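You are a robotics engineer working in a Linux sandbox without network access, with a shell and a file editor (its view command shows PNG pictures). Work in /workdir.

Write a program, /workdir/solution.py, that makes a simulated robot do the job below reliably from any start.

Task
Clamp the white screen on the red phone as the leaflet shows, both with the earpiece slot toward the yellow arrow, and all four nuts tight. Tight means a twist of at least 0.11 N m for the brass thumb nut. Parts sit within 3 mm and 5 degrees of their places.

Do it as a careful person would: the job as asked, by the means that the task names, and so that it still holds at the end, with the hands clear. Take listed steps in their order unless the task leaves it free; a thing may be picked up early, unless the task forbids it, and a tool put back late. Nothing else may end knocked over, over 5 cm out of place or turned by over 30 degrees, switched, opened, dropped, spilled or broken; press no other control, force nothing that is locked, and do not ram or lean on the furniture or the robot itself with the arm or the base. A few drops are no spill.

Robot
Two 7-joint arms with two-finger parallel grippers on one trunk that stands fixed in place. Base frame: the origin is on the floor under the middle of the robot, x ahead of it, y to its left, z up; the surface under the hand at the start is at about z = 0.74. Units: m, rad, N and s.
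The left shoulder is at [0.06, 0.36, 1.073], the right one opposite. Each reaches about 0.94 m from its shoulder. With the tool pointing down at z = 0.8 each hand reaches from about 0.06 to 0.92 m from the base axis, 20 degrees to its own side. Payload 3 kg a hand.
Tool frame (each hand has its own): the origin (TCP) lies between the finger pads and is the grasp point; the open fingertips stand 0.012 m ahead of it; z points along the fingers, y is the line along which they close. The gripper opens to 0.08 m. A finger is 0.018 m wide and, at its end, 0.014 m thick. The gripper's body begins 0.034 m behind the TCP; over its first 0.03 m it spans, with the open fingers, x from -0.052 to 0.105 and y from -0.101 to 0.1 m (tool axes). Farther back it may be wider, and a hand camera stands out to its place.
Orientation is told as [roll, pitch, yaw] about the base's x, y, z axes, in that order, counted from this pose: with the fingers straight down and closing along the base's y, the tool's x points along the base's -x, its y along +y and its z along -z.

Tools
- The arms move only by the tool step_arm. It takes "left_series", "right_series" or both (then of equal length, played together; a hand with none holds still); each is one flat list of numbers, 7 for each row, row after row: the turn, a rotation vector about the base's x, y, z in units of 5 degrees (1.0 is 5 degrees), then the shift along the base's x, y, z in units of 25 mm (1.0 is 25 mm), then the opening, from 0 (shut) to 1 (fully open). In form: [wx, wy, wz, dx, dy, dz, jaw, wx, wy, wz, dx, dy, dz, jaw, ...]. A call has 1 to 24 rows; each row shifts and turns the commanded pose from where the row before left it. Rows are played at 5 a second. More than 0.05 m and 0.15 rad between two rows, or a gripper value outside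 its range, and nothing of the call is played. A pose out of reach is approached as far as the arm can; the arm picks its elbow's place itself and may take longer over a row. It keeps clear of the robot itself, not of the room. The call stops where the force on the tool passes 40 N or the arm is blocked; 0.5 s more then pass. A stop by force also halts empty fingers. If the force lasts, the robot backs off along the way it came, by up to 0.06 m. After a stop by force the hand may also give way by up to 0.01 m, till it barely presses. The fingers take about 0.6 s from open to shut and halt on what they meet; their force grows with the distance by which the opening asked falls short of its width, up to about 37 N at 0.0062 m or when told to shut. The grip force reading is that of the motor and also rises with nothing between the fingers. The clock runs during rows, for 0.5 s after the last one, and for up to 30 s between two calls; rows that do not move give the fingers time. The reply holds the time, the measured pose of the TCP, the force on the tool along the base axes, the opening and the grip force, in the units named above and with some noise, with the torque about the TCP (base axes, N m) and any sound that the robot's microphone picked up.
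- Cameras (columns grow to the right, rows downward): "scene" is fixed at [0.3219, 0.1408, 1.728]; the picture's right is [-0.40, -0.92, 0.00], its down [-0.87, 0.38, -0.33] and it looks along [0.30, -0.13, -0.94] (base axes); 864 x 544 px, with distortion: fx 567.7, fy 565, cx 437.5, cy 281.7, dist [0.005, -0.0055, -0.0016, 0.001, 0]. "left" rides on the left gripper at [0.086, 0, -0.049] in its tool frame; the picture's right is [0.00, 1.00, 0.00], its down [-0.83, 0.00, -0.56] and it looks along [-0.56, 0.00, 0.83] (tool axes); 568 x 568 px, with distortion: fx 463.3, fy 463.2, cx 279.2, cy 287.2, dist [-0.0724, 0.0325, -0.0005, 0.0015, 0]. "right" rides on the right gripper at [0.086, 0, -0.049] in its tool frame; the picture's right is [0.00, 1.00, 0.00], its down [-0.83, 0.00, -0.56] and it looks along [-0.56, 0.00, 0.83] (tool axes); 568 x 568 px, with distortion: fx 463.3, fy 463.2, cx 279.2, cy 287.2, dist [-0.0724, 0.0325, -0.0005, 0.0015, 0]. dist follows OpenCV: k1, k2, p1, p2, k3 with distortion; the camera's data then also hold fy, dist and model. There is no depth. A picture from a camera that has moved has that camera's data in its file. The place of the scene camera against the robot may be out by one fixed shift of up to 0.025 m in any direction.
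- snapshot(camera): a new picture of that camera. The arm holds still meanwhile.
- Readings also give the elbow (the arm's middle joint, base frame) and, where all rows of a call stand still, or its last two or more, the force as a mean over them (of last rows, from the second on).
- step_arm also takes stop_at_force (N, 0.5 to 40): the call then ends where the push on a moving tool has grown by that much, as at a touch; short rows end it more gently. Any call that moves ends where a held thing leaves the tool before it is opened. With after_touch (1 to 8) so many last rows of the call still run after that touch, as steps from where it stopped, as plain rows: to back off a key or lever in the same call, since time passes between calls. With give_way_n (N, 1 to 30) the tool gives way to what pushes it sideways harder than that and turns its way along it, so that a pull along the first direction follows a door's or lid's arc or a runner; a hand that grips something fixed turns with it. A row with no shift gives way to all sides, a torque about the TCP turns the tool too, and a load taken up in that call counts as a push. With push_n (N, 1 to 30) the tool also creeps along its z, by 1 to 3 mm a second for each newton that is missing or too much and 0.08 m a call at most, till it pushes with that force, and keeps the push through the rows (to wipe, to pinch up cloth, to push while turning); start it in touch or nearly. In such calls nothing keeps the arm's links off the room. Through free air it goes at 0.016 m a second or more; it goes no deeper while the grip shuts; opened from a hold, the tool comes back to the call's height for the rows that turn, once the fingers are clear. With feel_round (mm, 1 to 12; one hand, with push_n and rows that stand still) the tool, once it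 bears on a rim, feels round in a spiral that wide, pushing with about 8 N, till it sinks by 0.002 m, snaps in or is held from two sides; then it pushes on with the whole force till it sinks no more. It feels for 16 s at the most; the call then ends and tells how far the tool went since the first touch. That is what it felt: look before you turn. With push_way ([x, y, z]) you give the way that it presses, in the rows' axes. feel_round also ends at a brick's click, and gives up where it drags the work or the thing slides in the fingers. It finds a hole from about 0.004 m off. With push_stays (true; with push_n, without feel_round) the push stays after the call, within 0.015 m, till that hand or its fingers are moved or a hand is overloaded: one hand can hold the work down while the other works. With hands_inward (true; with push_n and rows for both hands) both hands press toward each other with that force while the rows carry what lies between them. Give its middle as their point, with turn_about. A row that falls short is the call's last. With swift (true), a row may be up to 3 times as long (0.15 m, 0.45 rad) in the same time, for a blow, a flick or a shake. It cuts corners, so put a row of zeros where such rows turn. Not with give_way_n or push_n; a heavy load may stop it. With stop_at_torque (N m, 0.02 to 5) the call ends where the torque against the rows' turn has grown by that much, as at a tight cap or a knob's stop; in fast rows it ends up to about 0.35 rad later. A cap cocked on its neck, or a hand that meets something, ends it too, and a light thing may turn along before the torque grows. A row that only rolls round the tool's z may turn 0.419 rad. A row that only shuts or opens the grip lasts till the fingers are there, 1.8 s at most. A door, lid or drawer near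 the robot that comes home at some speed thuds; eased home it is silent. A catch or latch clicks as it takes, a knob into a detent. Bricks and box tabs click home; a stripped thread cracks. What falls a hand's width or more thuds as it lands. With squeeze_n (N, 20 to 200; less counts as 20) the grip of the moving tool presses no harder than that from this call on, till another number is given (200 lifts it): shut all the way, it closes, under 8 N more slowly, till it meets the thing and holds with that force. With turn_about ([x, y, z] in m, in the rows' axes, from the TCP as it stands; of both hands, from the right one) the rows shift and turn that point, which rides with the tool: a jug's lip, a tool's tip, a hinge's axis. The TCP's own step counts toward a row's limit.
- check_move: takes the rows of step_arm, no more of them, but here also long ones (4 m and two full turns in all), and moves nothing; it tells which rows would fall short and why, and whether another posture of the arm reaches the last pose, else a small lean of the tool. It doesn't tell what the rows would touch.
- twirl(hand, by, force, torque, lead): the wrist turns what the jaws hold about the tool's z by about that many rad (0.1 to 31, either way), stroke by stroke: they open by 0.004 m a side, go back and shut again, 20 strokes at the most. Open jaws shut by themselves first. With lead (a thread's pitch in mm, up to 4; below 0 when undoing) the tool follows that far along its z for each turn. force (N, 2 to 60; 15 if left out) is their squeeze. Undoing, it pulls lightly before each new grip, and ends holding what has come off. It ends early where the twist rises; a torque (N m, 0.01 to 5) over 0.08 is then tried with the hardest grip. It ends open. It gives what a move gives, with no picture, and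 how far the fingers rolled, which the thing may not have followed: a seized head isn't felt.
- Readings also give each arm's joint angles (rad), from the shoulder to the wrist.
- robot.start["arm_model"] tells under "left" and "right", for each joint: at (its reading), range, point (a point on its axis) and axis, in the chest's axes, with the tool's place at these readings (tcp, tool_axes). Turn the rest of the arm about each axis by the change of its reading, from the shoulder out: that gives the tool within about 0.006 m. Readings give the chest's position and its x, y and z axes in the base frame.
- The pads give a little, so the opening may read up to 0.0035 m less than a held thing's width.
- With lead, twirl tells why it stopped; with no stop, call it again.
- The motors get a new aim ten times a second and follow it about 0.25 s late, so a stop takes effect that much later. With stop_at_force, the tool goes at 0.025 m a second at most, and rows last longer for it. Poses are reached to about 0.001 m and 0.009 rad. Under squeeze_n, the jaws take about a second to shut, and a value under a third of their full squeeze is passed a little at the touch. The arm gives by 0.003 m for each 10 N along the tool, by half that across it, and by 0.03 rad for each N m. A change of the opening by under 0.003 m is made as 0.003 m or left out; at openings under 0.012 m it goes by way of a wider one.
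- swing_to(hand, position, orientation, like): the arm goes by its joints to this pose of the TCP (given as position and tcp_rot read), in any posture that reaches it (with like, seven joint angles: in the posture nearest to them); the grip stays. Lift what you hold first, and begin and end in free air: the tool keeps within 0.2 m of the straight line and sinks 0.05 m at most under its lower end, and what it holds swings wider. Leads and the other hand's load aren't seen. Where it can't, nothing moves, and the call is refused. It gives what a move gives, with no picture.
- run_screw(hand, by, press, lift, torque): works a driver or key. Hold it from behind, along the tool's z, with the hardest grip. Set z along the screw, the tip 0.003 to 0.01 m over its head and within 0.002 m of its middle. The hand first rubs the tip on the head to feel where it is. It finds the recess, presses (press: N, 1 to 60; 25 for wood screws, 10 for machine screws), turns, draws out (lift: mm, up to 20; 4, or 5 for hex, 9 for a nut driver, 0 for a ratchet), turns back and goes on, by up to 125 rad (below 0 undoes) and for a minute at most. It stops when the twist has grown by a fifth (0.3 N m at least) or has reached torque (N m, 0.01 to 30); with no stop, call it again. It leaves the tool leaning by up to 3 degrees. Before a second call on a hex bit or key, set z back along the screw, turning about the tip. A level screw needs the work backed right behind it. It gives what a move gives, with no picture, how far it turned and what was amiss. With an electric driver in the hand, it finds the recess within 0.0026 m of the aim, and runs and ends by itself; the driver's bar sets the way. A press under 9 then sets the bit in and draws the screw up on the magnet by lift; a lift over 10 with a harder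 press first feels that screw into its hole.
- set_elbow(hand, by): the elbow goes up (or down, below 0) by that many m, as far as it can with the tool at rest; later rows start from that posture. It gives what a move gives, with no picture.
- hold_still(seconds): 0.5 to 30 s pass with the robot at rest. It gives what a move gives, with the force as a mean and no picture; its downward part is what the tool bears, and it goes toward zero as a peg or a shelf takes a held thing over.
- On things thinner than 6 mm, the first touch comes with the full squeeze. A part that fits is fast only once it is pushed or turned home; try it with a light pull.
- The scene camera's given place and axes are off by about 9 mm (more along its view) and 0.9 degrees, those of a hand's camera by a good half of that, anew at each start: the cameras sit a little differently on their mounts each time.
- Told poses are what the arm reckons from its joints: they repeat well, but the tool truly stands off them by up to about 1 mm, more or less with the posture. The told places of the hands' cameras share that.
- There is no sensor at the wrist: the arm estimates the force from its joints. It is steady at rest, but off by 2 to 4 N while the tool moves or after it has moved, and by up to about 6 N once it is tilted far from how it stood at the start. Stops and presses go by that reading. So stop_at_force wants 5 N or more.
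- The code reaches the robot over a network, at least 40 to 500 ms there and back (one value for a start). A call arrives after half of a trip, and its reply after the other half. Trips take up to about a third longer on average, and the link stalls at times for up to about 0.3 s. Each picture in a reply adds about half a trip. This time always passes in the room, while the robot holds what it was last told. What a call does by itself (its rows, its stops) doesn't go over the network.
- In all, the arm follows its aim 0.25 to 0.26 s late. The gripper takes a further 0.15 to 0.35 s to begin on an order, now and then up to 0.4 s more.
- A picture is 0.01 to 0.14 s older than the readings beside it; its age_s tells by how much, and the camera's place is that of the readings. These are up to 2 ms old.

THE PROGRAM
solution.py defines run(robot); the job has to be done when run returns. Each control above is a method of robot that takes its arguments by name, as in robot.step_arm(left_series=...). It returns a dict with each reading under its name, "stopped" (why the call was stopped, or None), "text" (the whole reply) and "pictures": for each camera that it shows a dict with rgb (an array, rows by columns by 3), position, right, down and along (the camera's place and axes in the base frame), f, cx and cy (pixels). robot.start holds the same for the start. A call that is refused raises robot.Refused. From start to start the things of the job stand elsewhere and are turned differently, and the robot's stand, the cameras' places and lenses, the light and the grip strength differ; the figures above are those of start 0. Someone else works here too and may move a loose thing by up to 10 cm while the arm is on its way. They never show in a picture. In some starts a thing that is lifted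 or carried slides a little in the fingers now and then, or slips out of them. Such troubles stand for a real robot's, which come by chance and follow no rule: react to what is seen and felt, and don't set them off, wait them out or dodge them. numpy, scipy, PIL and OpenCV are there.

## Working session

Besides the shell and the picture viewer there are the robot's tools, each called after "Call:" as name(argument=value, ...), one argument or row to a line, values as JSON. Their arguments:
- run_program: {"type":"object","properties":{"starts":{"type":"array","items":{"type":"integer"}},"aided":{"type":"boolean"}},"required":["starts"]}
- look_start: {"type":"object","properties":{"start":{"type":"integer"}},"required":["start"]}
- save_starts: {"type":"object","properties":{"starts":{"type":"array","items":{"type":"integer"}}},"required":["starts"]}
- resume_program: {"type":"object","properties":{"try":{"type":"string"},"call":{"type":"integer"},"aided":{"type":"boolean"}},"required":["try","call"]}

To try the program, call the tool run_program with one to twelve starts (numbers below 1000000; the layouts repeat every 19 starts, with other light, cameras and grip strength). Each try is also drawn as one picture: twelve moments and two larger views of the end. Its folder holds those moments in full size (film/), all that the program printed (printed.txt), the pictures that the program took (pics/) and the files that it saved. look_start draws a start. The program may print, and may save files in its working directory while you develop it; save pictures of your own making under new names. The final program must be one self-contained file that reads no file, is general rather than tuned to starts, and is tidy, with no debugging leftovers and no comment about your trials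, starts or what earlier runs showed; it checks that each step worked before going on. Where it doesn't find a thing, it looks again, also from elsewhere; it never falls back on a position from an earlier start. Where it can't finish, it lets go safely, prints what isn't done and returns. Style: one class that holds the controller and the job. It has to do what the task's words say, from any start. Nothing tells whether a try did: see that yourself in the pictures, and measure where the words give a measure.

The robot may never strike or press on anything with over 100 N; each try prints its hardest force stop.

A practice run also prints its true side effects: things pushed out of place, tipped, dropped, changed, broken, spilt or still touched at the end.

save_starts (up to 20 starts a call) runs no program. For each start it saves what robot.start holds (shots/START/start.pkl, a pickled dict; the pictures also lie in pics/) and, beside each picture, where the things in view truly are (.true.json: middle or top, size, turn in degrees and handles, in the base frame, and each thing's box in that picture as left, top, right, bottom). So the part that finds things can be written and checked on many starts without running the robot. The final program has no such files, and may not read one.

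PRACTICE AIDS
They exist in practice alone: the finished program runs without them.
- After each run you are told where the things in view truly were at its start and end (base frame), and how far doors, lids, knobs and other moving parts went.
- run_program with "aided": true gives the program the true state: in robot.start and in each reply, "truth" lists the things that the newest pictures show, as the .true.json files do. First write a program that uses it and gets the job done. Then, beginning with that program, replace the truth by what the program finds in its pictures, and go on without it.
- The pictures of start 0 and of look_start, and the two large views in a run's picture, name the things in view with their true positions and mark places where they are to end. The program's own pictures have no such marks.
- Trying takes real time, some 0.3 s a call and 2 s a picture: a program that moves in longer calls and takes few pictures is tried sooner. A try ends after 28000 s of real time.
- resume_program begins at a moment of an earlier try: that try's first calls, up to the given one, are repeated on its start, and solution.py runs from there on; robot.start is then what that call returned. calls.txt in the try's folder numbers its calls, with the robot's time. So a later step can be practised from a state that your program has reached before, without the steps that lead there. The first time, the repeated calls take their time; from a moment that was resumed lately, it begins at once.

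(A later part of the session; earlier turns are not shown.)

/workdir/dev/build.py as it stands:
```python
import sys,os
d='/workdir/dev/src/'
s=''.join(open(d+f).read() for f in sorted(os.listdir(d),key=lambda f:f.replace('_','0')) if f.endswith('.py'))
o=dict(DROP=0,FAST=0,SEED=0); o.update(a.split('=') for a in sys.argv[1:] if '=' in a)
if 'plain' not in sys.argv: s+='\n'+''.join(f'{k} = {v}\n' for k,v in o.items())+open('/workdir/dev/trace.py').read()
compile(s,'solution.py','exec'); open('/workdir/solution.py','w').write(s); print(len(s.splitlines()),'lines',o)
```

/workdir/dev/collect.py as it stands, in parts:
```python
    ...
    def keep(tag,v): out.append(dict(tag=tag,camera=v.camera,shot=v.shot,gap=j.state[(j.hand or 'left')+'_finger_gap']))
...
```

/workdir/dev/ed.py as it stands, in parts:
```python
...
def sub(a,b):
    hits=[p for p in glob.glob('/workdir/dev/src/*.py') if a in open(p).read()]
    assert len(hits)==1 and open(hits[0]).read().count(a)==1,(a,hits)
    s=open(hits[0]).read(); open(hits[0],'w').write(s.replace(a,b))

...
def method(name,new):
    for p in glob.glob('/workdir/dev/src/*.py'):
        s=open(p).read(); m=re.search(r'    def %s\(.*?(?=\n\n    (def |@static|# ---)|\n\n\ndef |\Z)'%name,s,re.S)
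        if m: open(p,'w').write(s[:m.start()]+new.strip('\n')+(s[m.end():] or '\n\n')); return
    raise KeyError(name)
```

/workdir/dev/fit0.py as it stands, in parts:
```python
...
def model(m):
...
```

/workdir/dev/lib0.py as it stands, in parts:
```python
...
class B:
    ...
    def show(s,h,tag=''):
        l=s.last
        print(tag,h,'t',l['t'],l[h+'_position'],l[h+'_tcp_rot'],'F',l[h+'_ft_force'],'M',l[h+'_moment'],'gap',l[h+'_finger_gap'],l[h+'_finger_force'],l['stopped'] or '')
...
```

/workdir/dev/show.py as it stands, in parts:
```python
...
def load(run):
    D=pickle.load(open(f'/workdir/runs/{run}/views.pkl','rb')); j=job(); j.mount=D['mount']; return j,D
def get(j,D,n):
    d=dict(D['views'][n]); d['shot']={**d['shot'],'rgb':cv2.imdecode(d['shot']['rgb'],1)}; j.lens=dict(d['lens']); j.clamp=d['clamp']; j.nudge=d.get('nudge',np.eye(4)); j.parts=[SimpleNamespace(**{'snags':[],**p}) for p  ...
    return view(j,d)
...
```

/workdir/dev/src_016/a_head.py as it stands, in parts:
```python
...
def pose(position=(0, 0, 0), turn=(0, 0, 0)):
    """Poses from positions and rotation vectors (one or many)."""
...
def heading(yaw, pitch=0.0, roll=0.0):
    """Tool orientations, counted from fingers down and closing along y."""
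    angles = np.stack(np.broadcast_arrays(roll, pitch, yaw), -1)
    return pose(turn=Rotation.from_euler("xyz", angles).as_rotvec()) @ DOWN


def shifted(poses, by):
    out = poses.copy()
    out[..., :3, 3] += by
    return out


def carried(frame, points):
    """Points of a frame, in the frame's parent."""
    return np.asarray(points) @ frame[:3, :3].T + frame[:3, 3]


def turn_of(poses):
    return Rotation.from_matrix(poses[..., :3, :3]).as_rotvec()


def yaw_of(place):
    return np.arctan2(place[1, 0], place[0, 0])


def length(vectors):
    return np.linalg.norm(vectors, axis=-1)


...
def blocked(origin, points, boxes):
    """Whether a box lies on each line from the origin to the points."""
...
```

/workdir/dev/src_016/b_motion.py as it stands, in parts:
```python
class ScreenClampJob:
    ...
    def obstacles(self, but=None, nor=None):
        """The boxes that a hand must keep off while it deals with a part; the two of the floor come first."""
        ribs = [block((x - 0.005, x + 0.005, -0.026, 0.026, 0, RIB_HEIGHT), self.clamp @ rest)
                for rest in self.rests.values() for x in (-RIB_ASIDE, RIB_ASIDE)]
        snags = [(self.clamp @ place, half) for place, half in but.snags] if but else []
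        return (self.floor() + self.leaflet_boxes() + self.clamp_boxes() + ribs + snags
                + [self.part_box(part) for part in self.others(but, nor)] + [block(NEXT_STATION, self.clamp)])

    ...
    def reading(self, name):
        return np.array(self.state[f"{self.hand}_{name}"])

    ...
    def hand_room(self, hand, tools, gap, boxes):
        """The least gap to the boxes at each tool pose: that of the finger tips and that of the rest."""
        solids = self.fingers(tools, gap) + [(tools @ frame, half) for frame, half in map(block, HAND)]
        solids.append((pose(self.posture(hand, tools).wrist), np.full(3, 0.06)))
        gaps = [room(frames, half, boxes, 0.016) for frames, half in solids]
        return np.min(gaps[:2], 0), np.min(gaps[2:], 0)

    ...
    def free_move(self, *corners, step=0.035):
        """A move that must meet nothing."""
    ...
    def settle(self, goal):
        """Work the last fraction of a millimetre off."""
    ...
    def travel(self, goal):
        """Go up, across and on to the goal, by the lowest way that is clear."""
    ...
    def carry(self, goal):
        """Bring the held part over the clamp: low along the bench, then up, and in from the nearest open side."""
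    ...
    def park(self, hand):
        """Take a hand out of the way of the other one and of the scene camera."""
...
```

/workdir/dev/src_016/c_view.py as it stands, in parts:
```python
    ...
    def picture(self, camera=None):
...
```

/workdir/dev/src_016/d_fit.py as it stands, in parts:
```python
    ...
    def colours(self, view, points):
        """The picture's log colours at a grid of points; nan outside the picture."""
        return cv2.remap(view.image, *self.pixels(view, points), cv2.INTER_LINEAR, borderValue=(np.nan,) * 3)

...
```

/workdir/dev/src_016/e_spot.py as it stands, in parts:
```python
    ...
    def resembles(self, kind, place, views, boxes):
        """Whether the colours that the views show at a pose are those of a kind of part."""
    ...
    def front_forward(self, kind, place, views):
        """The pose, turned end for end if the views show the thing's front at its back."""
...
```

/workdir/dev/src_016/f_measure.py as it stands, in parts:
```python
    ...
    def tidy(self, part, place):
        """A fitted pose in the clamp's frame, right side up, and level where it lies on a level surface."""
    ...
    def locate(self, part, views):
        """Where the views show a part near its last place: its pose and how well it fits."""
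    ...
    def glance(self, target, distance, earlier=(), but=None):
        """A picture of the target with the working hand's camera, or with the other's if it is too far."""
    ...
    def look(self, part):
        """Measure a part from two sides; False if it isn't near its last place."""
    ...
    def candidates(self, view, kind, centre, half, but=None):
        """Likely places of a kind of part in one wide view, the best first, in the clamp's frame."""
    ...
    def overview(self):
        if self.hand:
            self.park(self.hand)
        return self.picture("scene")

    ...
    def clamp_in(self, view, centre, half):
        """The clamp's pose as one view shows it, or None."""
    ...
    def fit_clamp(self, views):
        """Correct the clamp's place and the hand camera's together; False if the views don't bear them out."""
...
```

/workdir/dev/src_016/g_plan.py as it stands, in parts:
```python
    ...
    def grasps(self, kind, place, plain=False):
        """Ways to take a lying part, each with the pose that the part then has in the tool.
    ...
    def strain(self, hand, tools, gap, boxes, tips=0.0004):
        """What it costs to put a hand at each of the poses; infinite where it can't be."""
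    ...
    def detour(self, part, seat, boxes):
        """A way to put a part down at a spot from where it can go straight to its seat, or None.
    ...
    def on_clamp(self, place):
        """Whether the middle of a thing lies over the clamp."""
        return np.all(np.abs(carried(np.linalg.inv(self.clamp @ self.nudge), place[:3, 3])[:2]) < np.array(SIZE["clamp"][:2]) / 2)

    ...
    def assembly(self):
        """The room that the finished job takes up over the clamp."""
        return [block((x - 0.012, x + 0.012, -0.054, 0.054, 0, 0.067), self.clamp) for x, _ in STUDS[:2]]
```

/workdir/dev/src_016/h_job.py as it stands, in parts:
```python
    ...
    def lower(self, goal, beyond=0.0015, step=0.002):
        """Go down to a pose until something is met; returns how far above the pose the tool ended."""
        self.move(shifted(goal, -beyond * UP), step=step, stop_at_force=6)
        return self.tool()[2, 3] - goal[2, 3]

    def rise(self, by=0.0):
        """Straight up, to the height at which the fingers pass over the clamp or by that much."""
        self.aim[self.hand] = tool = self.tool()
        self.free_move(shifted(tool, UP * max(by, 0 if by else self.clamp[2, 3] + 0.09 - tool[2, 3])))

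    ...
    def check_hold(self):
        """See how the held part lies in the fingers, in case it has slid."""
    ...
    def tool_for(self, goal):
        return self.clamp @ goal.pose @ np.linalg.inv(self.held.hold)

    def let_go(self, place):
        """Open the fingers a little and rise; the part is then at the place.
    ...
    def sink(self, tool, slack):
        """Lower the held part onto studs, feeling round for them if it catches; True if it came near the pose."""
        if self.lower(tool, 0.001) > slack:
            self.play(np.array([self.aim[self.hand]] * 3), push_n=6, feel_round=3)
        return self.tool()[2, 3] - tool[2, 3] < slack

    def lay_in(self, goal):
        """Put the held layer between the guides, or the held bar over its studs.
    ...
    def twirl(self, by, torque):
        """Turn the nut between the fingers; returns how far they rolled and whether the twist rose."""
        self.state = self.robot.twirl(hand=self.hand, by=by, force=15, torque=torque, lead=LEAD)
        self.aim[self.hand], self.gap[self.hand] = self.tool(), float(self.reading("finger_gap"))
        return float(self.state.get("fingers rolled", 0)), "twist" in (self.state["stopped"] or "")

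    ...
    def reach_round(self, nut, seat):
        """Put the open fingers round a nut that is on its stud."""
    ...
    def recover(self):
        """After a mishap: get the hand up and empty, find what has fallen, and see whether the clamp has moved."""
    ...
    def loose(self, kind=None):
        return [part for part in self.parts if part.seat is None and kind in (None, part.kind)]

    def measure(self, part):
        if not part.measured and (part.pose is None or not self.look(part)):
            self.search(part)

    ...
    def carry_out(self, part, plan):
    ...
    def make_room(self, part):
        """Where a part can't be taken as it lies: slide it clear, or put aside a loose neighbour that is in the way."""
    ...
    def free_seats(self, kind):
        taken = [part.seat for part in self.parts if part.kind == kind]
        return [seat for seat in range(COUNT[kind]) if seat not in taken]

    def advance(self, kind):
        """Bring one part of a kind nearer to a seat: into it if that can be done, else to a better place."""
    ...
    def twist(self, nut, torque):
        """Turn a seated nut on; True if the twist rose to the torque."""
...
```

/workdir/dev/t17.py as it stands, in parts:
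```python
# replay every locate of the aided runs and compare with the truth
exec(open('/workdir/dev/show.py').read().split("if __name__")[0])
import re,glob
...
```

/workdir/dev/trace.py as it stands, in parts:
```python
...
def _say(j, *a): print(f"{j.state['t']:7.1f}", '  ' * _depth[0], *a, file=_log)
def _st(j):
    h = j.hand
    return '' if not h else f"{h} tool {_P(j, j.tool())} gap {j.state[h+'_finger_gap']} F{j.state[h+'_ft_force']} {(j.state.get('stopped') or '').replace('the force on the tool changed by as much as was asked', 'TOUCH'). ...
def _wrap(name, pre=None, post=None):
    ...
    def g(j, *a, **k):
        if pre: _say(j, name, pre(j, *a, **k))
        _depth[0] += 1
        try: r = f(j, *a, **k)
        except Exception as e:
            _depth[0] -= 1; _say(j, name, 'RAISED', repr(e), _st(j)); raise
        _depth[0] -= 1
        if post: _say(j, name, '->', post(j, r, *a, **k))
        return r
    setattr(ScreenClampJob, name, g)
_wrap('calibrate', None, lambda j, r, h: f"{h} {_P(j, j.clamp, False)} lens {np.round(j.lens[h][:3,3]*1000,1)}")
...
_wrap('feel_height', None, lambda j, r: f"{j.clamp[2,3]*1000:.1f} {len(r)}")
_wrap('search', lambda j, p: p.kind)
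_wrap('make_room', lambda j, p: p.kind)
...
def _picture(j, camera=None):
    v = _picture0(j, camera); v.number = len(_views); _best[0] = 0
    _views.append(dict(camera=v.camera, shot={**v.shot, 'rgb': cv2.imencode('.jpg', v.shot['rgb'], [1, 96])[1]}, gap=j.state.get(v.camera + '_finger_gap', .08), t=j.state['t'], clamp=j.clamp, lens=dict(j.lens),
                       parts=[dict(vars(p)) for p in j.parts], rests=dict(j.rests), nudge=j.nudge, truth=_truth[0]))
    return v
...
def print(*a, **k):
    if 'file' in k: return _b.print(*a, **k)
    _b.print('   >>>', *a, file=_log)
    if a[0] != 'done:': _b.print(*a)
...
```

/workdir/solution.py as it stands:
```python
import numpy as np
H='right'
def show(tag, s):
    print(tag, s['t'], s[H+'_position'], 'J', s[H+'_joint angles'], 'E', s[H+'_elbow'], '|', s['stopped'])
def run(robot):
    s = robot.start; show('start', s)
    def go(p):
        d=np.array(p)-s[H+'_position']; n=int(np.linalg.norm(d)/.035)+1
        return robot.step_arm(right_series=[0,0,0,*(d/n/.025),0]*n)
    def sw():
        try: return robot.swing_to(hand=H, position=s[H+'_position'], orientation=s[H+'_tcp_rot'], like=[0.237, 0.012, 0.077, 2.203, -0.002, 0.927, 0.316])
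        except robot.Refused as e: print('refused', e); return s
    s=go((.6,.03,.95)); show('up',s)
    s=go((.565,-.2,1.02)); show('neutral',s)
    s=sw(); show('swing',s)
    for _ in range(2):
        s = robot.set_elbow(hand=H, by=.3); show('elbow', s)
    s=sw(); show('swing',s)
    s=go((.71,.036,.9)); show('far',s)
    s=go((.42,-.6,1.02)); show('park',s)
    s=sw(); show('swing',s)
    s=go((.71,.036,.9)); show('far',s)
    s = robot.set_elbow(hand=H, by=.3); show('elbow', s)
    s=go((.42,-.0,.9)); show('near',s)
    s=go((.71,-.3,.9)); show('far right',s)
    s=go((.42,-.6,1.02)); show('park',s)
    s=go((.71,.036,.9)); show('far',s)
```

```bash
cd /workdir; cat > /tmp/e1.py <<'E'
import sys; sys.path.insert(0,'/workdir/dev')
from ed import sub, method
sub('''TIP, FULL_GAP, MOST_LEAN = 0.012, 0.08, 0.95
''','''TIP, FULL_GAP, MOST_LEAN = 0.012, 0.08, 0.95
# A place for the left tool with the elbow right over the shoulder, and an arm's joint angles there.
EASY_PLACE, EASY_JOINTS = np.array([0.565, 0.2, 1.02]), [0.3, 0.0, 0.0, 2.2, 0.0, 0.93, 0.3]
''')
method('use','''    def use(self, hand):
        """Make a hand the working one."""
        if self.hand != hand:
            if self.hand:
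                self.park(self.hand)
            self.hand = hand
            self.clamp = self.clamp_for.get(hand, self.clamp)
        if self.clamp is not None and np.abs(self.reading("joint angles")[[0, 2]]).max() > 1.5:
            self.unwind()

    def unwind(self):
        """An arm that picks its own elbow can wind its shoulder up, which costs it reach: swing it back."""
        self.travel(shifted(heading(0.0), EASY_PLACE * (1, SIDE[self.hand], 1)))
        try:
            self.state = self.robot.swing_to(hand=self.hand, position=self.reading("position").tolist(),
                                             orientation=self.reading("tcp_rot").tolist(), like=EASY_JOINTS)
        except self.robot.Refused:
            self.state = self.robot.set_elbow(hand=self.hand, by=0.3)
        self.aim[self.hand] = self.tool()
''')
sub('''        points, tangents = carried(place, model[keep, 0])''','''        keep[0] |= not keep.any()
        points, tangents = carried(place, model[keep, 0])''')
sub('''span = int(reach / np.median(pixel)) + 3''','''span = int(min(reach / np.median(pixel), 80)) + 3''')
method('resembles','''    def likeness(self, kind, place, views, boxes):
        """1 if all views show the colours of a kind of part at a pose; less if one is blind to it or they don't."""
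        inner = np.array(SIZE[kind]) / 2 * ((0.9, 0.85, 1) if kind in LAYERS else (0.7, 0.4, 0))
        points = carried(place, inner * list(product(np.linspace(-1, 1, 24), np.linspace(-1, 1, 9), (1,))))
        shown = []
        for view in views:
            tints = (self.colours(view, points[None])[0] - view.grey) @ TO_TINTS
            shown.append(tints[np.isfinite(tints).all(1) & ~blocked(self.eye(view)[:3, 3], points, view.fingers + boxes)])
        light, red, yellow = np.vstack(shown).T
        if len(light) < 40:
            return 0.5
        shares = np.mean([(red < -0.2) & (yellow > 0.1), (red > 0) & (yellow > 0.4),
                          (light < -0.17) & (np.abs(red) < 0.17) & (np.abs(yellow) < 0.22)], 1)
        least, most = SHARES[kind]
        if np.any((shares < least) | (shares > most)):
            return 0.5
        return 1.0 if min(map(len, shown)) > 30 else 0.7
''')
sub('''return place, support if self.resembles(kind, place, views, boxes) else support / 2''','''return place, support * self.likeness(kind, place, views, boxes)''')
sub('''score *= support if self.resembles(kind, place, [view], boxes) else support / 3''','''score *= support * self.likeness(kind, place, [view], boxes) ** 2''')
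sub('''        for height in (floor, floor + 0.022, floor + 0.044):''','''
        def merit(fit):
            return fit[1] - length(fit[0][:3, 3] - last[:3, 3])

        for height in (floor, floor + 0.022, floor + 0.044, floor + 0.058):''')
sub('''                    if fit[1] - length(fit[0][:3, 3] - last[:3, 3]) > best[1] - length(best[0][:3, 3] - last[:3, 3]):
                        best = fit
            if best[1] > SURE:
                break''','''                    best = max(best, fit, key=merit)
            if merit(best) > SURE:
                break''')
method('search','''    def likely_places(self, part):
        """Where a lost part may be: as seen from above, on top of the clamp, and as the hands' cameras see it."""
        yield from self.candidates(self.overview(), part.kind, carried(self.clamp, (0, -0.06, 0)), (0.33, 0.44), part)[:2]
        yield pose(STACK_TOP * UP)
        for y, x in product((0.05, -0.2), (0.25, 0.0, -0.25)):
            stop = carried(self.clamp, (x, y, 0))
            view = self.glance(stop, 0.36)
            if view:
                yield from self.candidates(view, part.kind, stop, (0.2, 0.2), part)[:2]

    def search(self, part):
        """Look for a part all over the bench."""
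        part.pose = None
        for place in self.likely_places(part):
            part.pose, part.measured = place, False
            if self.look(part):
                return
            part.pose = None
        raise LookupError(f"the {part.kind} is not to be found")
''')
sub('''            fits += [self.fit("clamp", shifted(place, depth * sight), [view], (1e-4, 1e-4, 0.1, 0.01, 0.01, 0.01),
                              (0.008, 0.006, 0.004, 0.003, 0.002, 0.002), []) for depth in (-0.014, 0, 0.014)]
''','''            fits += [self.fit("clamp", shifted(place, depth * sight + along * place[:3, 0]), [view],
                              (1e-4, 1e-4, 0.1, 0.01, 0.01, 0.01), (0.008, 0.006, 0.004, 0.003, 0.002, 0.002), [])
                     for depth, along in product((-0.028, -0.014, 0, 0.014, 0.028), (-0.009, 0, 0.009))]
''')
method('fit_clamp','''    def fit_clamp(self, views):
        """Correct the clamp's place and the hand camera's together; False if the views don't bear them out."""
        lens = self.lens[self.hand]
        for aside, along, depth in product((0, -0.01, 0.01), (0, -0.01, 0.01), (0, -0.012, 0.012, -0.024, 0.024)):
            self.lens[self.hand] = lens @ pose(depth * UP)
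            fitted, support = self.fit("clamp", self.clamp @ pose((along, aside, 0)), views,
                                       (1e-5, 1e-5, 0.05, 0.01, 0.01, 1e-6),
                                       (0.014, 0.012, 0.009, 0.006, 0.004, 0.003, 0.002, 0.001, 0.001), [],
                                       (0.02, 0.02, 0.02, 0.008, 0.008, 0.012))
            if support > SURE:
                self.clamp = self.clamp_for[self.hand] = pose(fitted[:3, 3], yaw_of(fitted) * UP)
                self.arrow = turn_of(np.linalg.inv(fitted) @ self.front_forward("clamp", fitted, views))
                return True
        self.lens[self.hand] = lens
        return False
''')
sub('''        self.lower(tool, 0.015, 0.004)
        self.rise(0.004)
        height = self.lower(tool, 0.015)
''','''        height = self.lower(tool, 0.015)
''')
sub('''        order = [i for i in np.argsort(cost)[:300] if np.isfinite(cost[i])]
''','''        order = np.argsort(cost)[:min(np.isfinite(cost).sum(), 300)]
        for height in (0.015, 0.03, 0.045, 0.06):
            order = order[np.isfinite(self.strain(hand, shifted(grasps.tool[order], height * UP), grasps.gap[order], boxes))]
''')
sub('''        if support < LIKELY:
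            raise RuntimeError(f"the {kind} is no longer where it was")''','''        if support < FAINT:
            raise RuntimeError(f"the {kind} is no longer where it was")''')
sub('SURE, LIKELY = 0.48, 0.33','SURE, LIKELY, FAINT = 0.48, 0.33, 0.25')
sub('''        self.free_move(shifted(tool, 0.022 * UP))
        grazes = self.hand_room(self.hand, shifted(tool, -0.0015 * UP)[None], take.gap, self.obstacles(part))[0][0] < 0
        height = self.lower(tool, 0.003 * grazes, 0.003)
''','''        self.free_move(shifted(tool, 0.065 * UP))
        grazes = self.hand_room(self.hand, shifted(tool, -0.0015 * UP)[None], take.gap, self.obstacles(part))[0][0] < 0
        height = self.lower(tool, 0.003 * grazes, 0.003)
''')
sub('''        """See how the held part lies in the fingers, in case it has slid."""''','''        """See how the held part lies in the fingers, in case it has slid. A very small slide is mostly the camera's error."""''')
sub('''            part.hold = (pose((change[0, 3], part.hold[1, 3], change[2, 3]), (0, pitch, 0))
                         @ pose(turn=turn_of(part.hold)))''','''            slid = change[0, 3] - part.hold[0, 3]
            slid *= slid ** 2 / (slid ** 2 + 0.002 ** 2)
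            part.hold = (pose((part.hold[0, 3] + slid, part.hold[1, 3], change[2, 3]), (0, pitch, 0))
                         @ pose(turn=turn_of(part.hold)))''')
method('lay_in','''    def lay_in(self, goal):
        """Put the held layer between the guides, or the held bar over its studs.

        Where it catches, the end that was pushed up shows which way to go, and the sides are tried in turn.
        A layer that has tipped in the fingers comes level again as it is pressed down.
        """
        part, bar = self.held, self.held.kind == "bar"
        underside = goal.pose[2, 3] - SIZE[part.kind][2] / 2
        catch = max((STUD_TOP if bar else GUIDE_TOP) - underside, 0)
        self.carry(shifted(self.tool_for(goal), (STUD_TOP + 0.01 - underside) * UP))
        self.check_hold()
        above = catch + 0.004
        for along, aside in ((0, 0), (0, 1), (0, -1), (1, 0), (-1, 0), (0, 2), (0, -2), (2, 0), (-2, 0)):
            tool = self.tool_for(goal)
            tool = shifted(tool, tool[:3, :3] @ (part.drift + 0.0007 * along, 0.0007 * aside, 0) * (1, 1, 0))
            if np.isinf(self.strain(self.hand, tool[None], self.reading("finger_gap") + 0.008,
                                    self.obstacles(), -0.004)[0]):
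                raise RuntimeError(f"the {part.kind} has slid too far in the fingers")
            self.free_move(shifted(tool, above * UP))
            self.settle(shifted(tool, above * UP))
            if self.sink(tool, 0.008) if bar else self.lower(tool) < np.clip(0.4 * catch, 0.002, 0.004):
                self.let_go(goal.pose)
                part.seat = goal.seat
                return
            before = part.hold
            self.rise(0.008 if bar else 0.003)
            self.check_hold()
            tipped = turn_of(part.hold @ np.linalg.inv(before))[1]
            if not bar:
                part.drift = np.clip(part.drift - 0.0006 * np.sign(tipped) * (abs(tipped) > 0.03), -0.0015, 0.0015)
                part.hold = before if abs(part.hold[0, 3] - before[0, 3]) < 0.0015 else shifted(before, (part.hold - before)[:3, 3] * (1, 0, 0))
                above = min(self.tool()[2, 3] - tool[2, 3], catch + 0.004)
        raise RuntimeError(f"the {part.kind} does not go into its seat")
''')
sub('''measured=False, seat=None, snags=[]))''','''measured=False, seat=None,
                                                  snags=[], drift=0.0))''')
E
python3 /tmp/e1.py; cat dev/ed.py
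```

```text
import glob
def sub(a,b):
    hits=[p for p in glob.glob('/workdir/dev/src/*.py') if a in open(p).read()]
    assert len(hits)==1 and open(hits[0]).read().count(a)==1,(a,hits)
    s=open(hits[0]).read(); open(hits[0],'w').write(s.replace(a,b))

import re
def method(name,new):
    for p in glob.glob('/workdir/dev/src/*.py'):
        s=open(p).read(); m=re.search(r'    def %s\(.*?(?=\n\n    (def |@static|# ---)|\n\n\ndef |\Z)'%name,s,re.S)
        if m: open(p,'w').write(s[:m.start()]+new.strip('\n')+(s[m.end():] or '\n\n')); return
    raise KeyError(name)
```

```bash
cd /workdir; cat > /tmp/e2.py <<'E'
import sys; sys.path.insert(0,'/workdir/dev')
from ed import sub, method
sub('''                part.drift = np.clip(part.drift - 0.0006 * np.sign(tipped) * (abs(tipped) > 0.03), -0.0015, 0.0015)
                part.hold = before if abs(part.hold[0, 3] - before[0, 3]) < 0.0015 else shifted(before, (part.hold - before)[:3, 3] * (1, 0, 0))
''','''                slid = part.hold[0, 3] - before[0, 3]
                part.hold = shifted(before, (slid * (abs(slid) > 0.001), 0, 0))
                part.drift = np.clip(part.drift - 0.0006 * np.sign(tipped) * (abs(tipped) > 0.03), -0.0015, 0.0015)
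''')
sub('''    def eye(self, view):''','''    def picture_from(self, goal):
        """Go and take a picture; it will do even if the arm falls short."""
        self.gap[self.hand] = FULL_GAP
        try:
            self.travel(goal)
        except RuntimeError:
            if self.state["stopped"]:
                raise
        return self.picture()

    def eye(self, view):''')
sub('''                self.gap[hand] = FULL_GAP
                self.travel(goal)
                return self.picture()
''','''                return self.picture_from(goal)
''')
sub('''            self.travel(goal)
            views.append(self.picture())
''','''            views.append(self.picture_from(goal))
''')
sub('''    # ------------------------------------------------------------------- the job
''','''    def attempt(self, step, *arguments):
        """Do a step and return what it gives; after a mishap, recover and return None."""
        try:
            return step(*arguments)
        except (RuntimeError, ValueError, self.robot.Refused) as mishap:
            print(mishap)
            self.recover()
            return None

    # ------------------------------------------------------------------- the job
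''')
sub('''            try:
                self.advance(kind)
            except RuntimeError as mishap:
                print(mishap)
                self.recover()
''','''            self.attempt(self.advance, kind)
''')
method('free_the_nuts','''    def free_nut(self, nut):
        """Move a nut if the hands would no longer get at it once the clamp is full; True if nothing is left to do."""
        later, place = self.obstacles(nut) + self.assembly(), self.clamp @ nut.pose
        takes = [take for hand in SIDE for take in self.takes(hand, nut, place, later)]
        if takes and min(take.cost for take in takes) < 2.0 and not self.on_clamp(place):
            return True
        self.measure(nut)
        plan = self.detour(nut, 0, self.obstacles(nut))
        if plan:
            self.carry_out(nut, plan)
        elif self.on_clamp(self.clamp @ nut.pose):
            self.make_room(nut)
        else:
            return True
        return False

    def free_the_nuts(self):
        for nut in self.loose("nut"):
            for _ in range(ATTEMPTS):
                if self.attempt(self.free_nut, nut):
                    break
''')
method('twist','''    def twist(self, nut, torque):
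        """Turn a seated nut on; True if the twist rose to the torque."""
        self.reach_round(nut, nut.seat)
        reached = self.twirl(8, torque)[1]
        self.rise()
        return reached
''')
sub('any(self.twist(nut, torque) for torque in TIGHT)','any(self.attempt(self.twist, nut, torque) for torque in TIGHT)')
sub('''        except (LookupError, RuntimeError, self.robot.Refused) as trouble:
            print(f"stopped''','''        except Exception as trouble:
            print(f"stopped''')
sub('''        except (LookupError, RuntimeError, self.robot.Refused) as trouble:
            print(f"not done: clearing''','''        except Exception as trouble:
            print(f"not done: clearing''')
E
python3 /tmp/e2.py
python3 - <<'E'
p='/workdir/dev/trace.py'; s=open(p).read()
s=s.replace("_wrap('search',","_wrap('unwind', lambda j: j.reading('joint angles'), lambda j, r: j.reading('joint angles'))\n_wrap('search',")
s=s.replace("_depth[0] -= 1; _say(j, name, 'RAISED', repr(e), _st(j)); raise","_depth[0] -= 1\n            if not getattr(e, '_told', 0):\n                _say(j, name, 'RAISED', repr(e), _st(j)); e._told = 1\n                if type(e) not in (RuntimeError, LookupError): _tb.print_exc(file=_log); _b.print('BUG', repr(e))\n            raise")
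s=s.replace("parts=[dict(vars(p))","joints=j.state.get(v.camera + '_joint angles'), parts=[dict(vars(p))")
open(p,'w').write(s)
p='/workdir/dev/show.py'; s=open(p).read()
s=s.replace("{'snags':[],**p}","{'snags':[],'drift':0.,**p}"); open(p,'w').write(s)
E
export OMP_NUM_THREADS=1; cat > /tmp/cal.py <<'E'
exec(open('/workdir/dev/show.py').read().split("if __name__")[0])
rng=np.random.default_rng(0)
for run in sys.argv[1:]:
    j,D=load(run)
    ns=[n for n in range(1,6)]
    for trial in range(3):
        V=[get(j,D,n) for n in ns]; h=V[0].camera; j.hand=h
        good=D['views'][-1]['lens'][h] if run!='016_start27' else pose((-.0007,-.001,.0168),np.radians((.73,-.47,0)))
        want=pose(rng.normal(0,1,3)*(.005,.005,0)+(0,0,(.026,-.026,.018)[trial]),rng.normal(0,.012,3))
        for v in V: v.told=v.told@good@np.linalg.inv(want)
        j.lens[h]=np.eye(4); c=D['views'][1]['clamp']; j.clamp=c@pose((*rng.normal(0,.015,2),0))
        t=time.process_time()
        for v in V:
            place=j.clamp_in(v,carried(j.clamp,(0,0,.014)),(.16,.16))
            if place is not None: j.clamp=pose((*place[:2,3],j.clamp[2,3]),turn_of(place)); break
        c0=j.clamp; ok=j.fit_clamp(V)
        print(run,ok,'first',c0[:2,3],'fit',j.clamp[:2,3],'lens err',(j.lens[h][:3,3]-want[:3,3])*1000,'cpu %.1f'%(time.process_time()-t),flush=True)
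E
python3 /tmp/cal.py 016_start27 016_start3 016_start39 016_start24 > /tmp/a.txt & python3 /tmp/cal.py 016_start37 016_start26 016_start40 016_start35; wait; cat /tmp/a.txt
```

```text
016_start37 True first [0.7585 0.1014] fit [0.7702 0.1004] lens err [-0.328  -0.3192  0.5177] cpu 1.2
016_start37 True first [0.788  0.1128] fit [0.7702 0.1004] lens err [-0.3848 -0.3189  0.5241] cpu 2.6
016_start37 True first [0.7655 0.1033] fit [0.7702 0.1004] lens err [-0.3483 -0.3462  0.5097] cpu 1.1
016_start26 True first [ 0.6536 -0.0041] fit [ 0.6683 -0.0004] lens err [ 0.2667  0.0017 -0.0965] cpu 1.1
016_start26 True first [0.6793 0.0031] fit [ 0.6683 -0.0005] lens err [ 0.3221 -0.0322 -0.0744] cpu 0.9
016_start26 True first [0.6548 0.0048] fit [ 0.6683 -0.0005] lens err [ 0.3978 -0.0448 -0.0797] cpu 2.9
016_start40 True first [0.6475 0.0415] fit [0.6687 0.0502] lens err [ 0.3342  0.4285 -0.1101] cpu 3.4
016_start40 True first [0.6755 0.0498] fit [0.6687 0.0502] lens err [ 0.512   0.3906 -0.0833] cpu 1.0
016_start40 True first [0.664  0.0467] fit [0.6687 0.0502] lens err [ 0.6593  0.3706 -0.0806] cpu 1.0
016_start35 True first [0.6566 0.0475] fit [0.6693 0.0506] lens err [-0.5824  0.3428  0.1204] cpu 1.0
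016_start35 True first [0.6814 0.0545] fit [0.6693 0.0506] lens err [-0.5375  0.3554  0.1269] cpu 0.9
016_start35 True first [0.6578 0.0559] fit [0.6693 0.0506] lens err [-0.238   0.2756  0.1598] cpu 1.0
016_start27 True first [ 0.6584 -0.0495] fit [ 0.6696 -0.0508] lens err [ 0.4185 -0.1752  0.0479] cpu 1.1
016_start27 True first [ 0.6876 -0.039 ] fit [ 0.6696 -0.0508] lens err [ 0.3885 -0.1808  0.0588] cpu 2.8
016_start27 True first [ 0.6652 -0.0474] fit [ 0.6696 -0.0508] lens err [ 0.392  -0.1801  0.046 ] cpu 0.9
016_start3 True first [0.6535 0.0969] fit [0.6686 0.0998] lens err [ 0.1612 -0.0123 -0.0778] cpu 1.1
016_start3 True first [0.6794 0.1031] fit [0.6686 0.0998] lens err [ 0.1999 -0.052  -0.0621] cpu 0.9
016_start3 True first [0.6552 0.1053] fit [0.6686 0.0998] lens err [ 0.2751 -0.069  -0.0611] cpu 2.8
016_start39 True first [0.7487 0.1403] fit [0.77   0.1495] lens err [ 0.9421 -0.037   0.0737] cpu 3.5
016_start39 True first [0.777  0.1494] fit [0.7701 0.1495] lens err [ 1.1691 -0.0743  0.1111] cpu 1.0
016_start39 True first [0.7662 0.1458] fit [0.7701 0.1495] lens err [ 1.2985 -0.0873  0.0966] cpu 1.0
016_start24 True first [ 0.7061 -0.002 ] fit [0.7191 0.001 ] lens err [-0.4652  0.3754 -0.1862] cpu 1.0
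016_start24 True first [0.7308 0.0048] fit [0.7191 0.001 ] lens err [-0.4633  0.3676 -0.1802] cpu 0.9
016_start24 True first [0.7072 0.0062] fit [0.7191 0.001 ] lens err [-0.3213  0.3046 -0.1694] cpu 1.1
```

```bash
cd /workdir; export OMP_NUM_THREADS=1; cat > /tmp/l1.py <<'E'
exec(open('/workdir/dev/show.py').read().split("if __name__")[0])
for run,a,b in (('016_start26',101,102),('016_start3',83,84)):
    j,D=load(run); V=[get(j,D,a),get(j,D,b)]
    part=[p for p in j.parts if p.kind=='nut' and abs(p.pose[2,3]-.02)<1e-6][0]
    t=time.process_time(); place,s=j.locate(part,V); part.pose=j.tidy(part,place); print(run,part.pose[:3,3]*1000,part.pose[:3,2],s,time.process_time()-t)
    j.hand='left'; j.clamp_for={}
    seat=j.free_seats('nut')[0]; plan=j.plan(part,seat); print(plan and (plan.take.hand,plan.cost,plan.goal.local.seat))
E
python3 /tmp/l1.py; cat dev/t8.py | head -n 40
```

```text
016_start26 [-36.8446  -4.9862  59.3654] [0. 0. 1.] 0.6924394948986452 8.346239213999999
('left', np.float64(-0.2108487826255628), 3)
016_start3 [ 36.9229 -18.4023  59.4019] [0. 0. 1.] 0.6734330911633779 15.827439803999999
('left', np.float64(-0.24341844775511695), 1)
exec(open('/workdir/dev/off.py').read())
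import resource
def setup(s):
    j=job(); c,T=truth.layout(s); C0=pose((c[0],c[1],.746),(0,0,-np.pi/2)); j.clamp=C0
    for t in T:
        k=t['kind']; P=pose(t['centre'],(0,0,np.radians(t['yaw']+(90 if k=='bar' else 0)))); L=np.linalg.inv(C0)@P
        if t['tilt']:
            a=np.radians(t['tilt'])
            if k=='nut':
                out=(0,-1,0) if abs(L[1,3]+.17)<abs(abs(L[0,3])-.34) else (np.sign(L[0,3]),0,0)
                L=pose(L[:3,3],np.cross(UP,out)*a)
            else: L=max((L@pose(turn=(g*a,0,0)) for g in (1,-1)),key=lambda Q: room((C0@Q)[None],np.array(SIZE[k])/2,j.floor())[0])
        p=SimpleNamespace(kind=k,measured=True,seat=None,hold=None,pose=L,snags=[]); j.parts.append(p)
        if k in LAYERS: j.note_rest(p)
        p.pose=j.tidy(p,C0@L)
    return j
def desc(j,plan):
    t=plan.take; a=j.posture(t.hand,t.tool); g=plan.goal.local
    return f"{t.hand[0]} c{plan.cost:.1f} lean{np.degrees(length(a.lean)):.0f} sl{1000*np.abs(np.linalg.inv(t.hold)[0,3]):.0f} sk{np.degrees(t.askew):.0f} gap{1000*t.gap:.0f}"+('' if g.seat is not None else f" ->{np.round(g.pose[:2,3],2)} t{np.degrees(angle_between(g.pose[:3,2],UP)):.0f}")
def sim(s):
    j=setup(s); log=[]
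    j.use=lambda h: setattr(j,'hand',h); j.measure=lambda p: None
    def carry(part,plan):
        j.hand=plan.take.hand; g=plan.goal.local
        if g.seat is None or plan.cost>1.0: log.append(part.kind+' '+str(np.round(part.pose[:2,3],2))+' '+desc(j,plan))
        L=g.pose.copy()
        if g.seat is None:
            tilt=angle_between(L[:3,2],UP)
            if tilt>.05 and not(part.kind=='nut' and tilt>1): L=pose((*L[:2,3],j.floor_height(L[:3,3])+SIZE[part.kind][2]/2),np.arctan2(L[1,0],L[0,0])*UP)
        part.pose=L; part.seat=g.seat
    def slide(part,plan):
        log.append(f'slide {part.kind} {plan.hand} {plan.way} lean {j.posture(plan.hand,plan.tool).lean}'); part.pose=np.linalg.inv(j.clamp)@shifted(j.clamp@part.pose,plan.way)
    j.slide=slide; j.carry_out=carry; j.seated=lambda p: True; j.recover=lambda: None
    t0=time.time()
    try:
        j.free_the_nuts(); log.append('|')
        for k in COUNT: j.install(k)
    except LookupError as e: log.append('FAIL '+str(e))
    print(s,round(time.time()-t0),resource.getrusage(0).ru_maxrss//1000,'MB'); 
    for l in log: print('    ',l)
```

```bash
cd /workdir; export OMP_NUM_THREADS=1; python3 dev/t8.py 0 1 2 3 4 5 6 7 8 9 > /tmp/a.txt 2>&1 & python3 dev/t8.py 10 11 12 13 14 15 16 17 18 > /tmp/b.txt 2>&1; wait; cat /tmp/a.txt /tmp/b.txt | grep -v "^     |" | grep -i "^[0-9]\|fail\|error\|slide\|can't" | tr '\n' ';' | cut -c1-1500
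```

```text
0 23 153 MB;1 24 164 MB;2 17 260 MB;3 25 260 MB;4 29 260 MB;     slide bar right [-0.0249 -0.1174  0.    ] lean [ 0. -0.  0.];5 16 260 MB;6 16 260 MB;7 14 260 MB;8 17 260 MB;9 15 260 MB;10 16 202 MB;11 22 240 MB;12 18 240 MB;13 17 240 MB;14 21 240 MB;15 22 240 MB;16 24 240 MB;17 16 240 MB;18 12 240 MB;
```

```bash
cd /workdir; python3 dev/build.py; tail -c 300 solution.py; grep -n "^DROP\|^FAST\|DROP *=" solution.py
```

```text
1867 lines {'DROP': 0, 'FAST': 0, 'SEED': 0}
def run(robot):
    j = ScreenClampJob(_Spy(robot))
    try: j.run()
    except Exception: _tb.print_exc(file=_log); raise
    finally:
        _pk.dump(dict(views=_views, fits=_shots, mount=j.mount), open('views.pkl', 'wb'))
        _b.print('end t', j.state['t'], 'cpu', round(_tm.process_time()))
1737:DROP = 0
1738:FAST = 0
```

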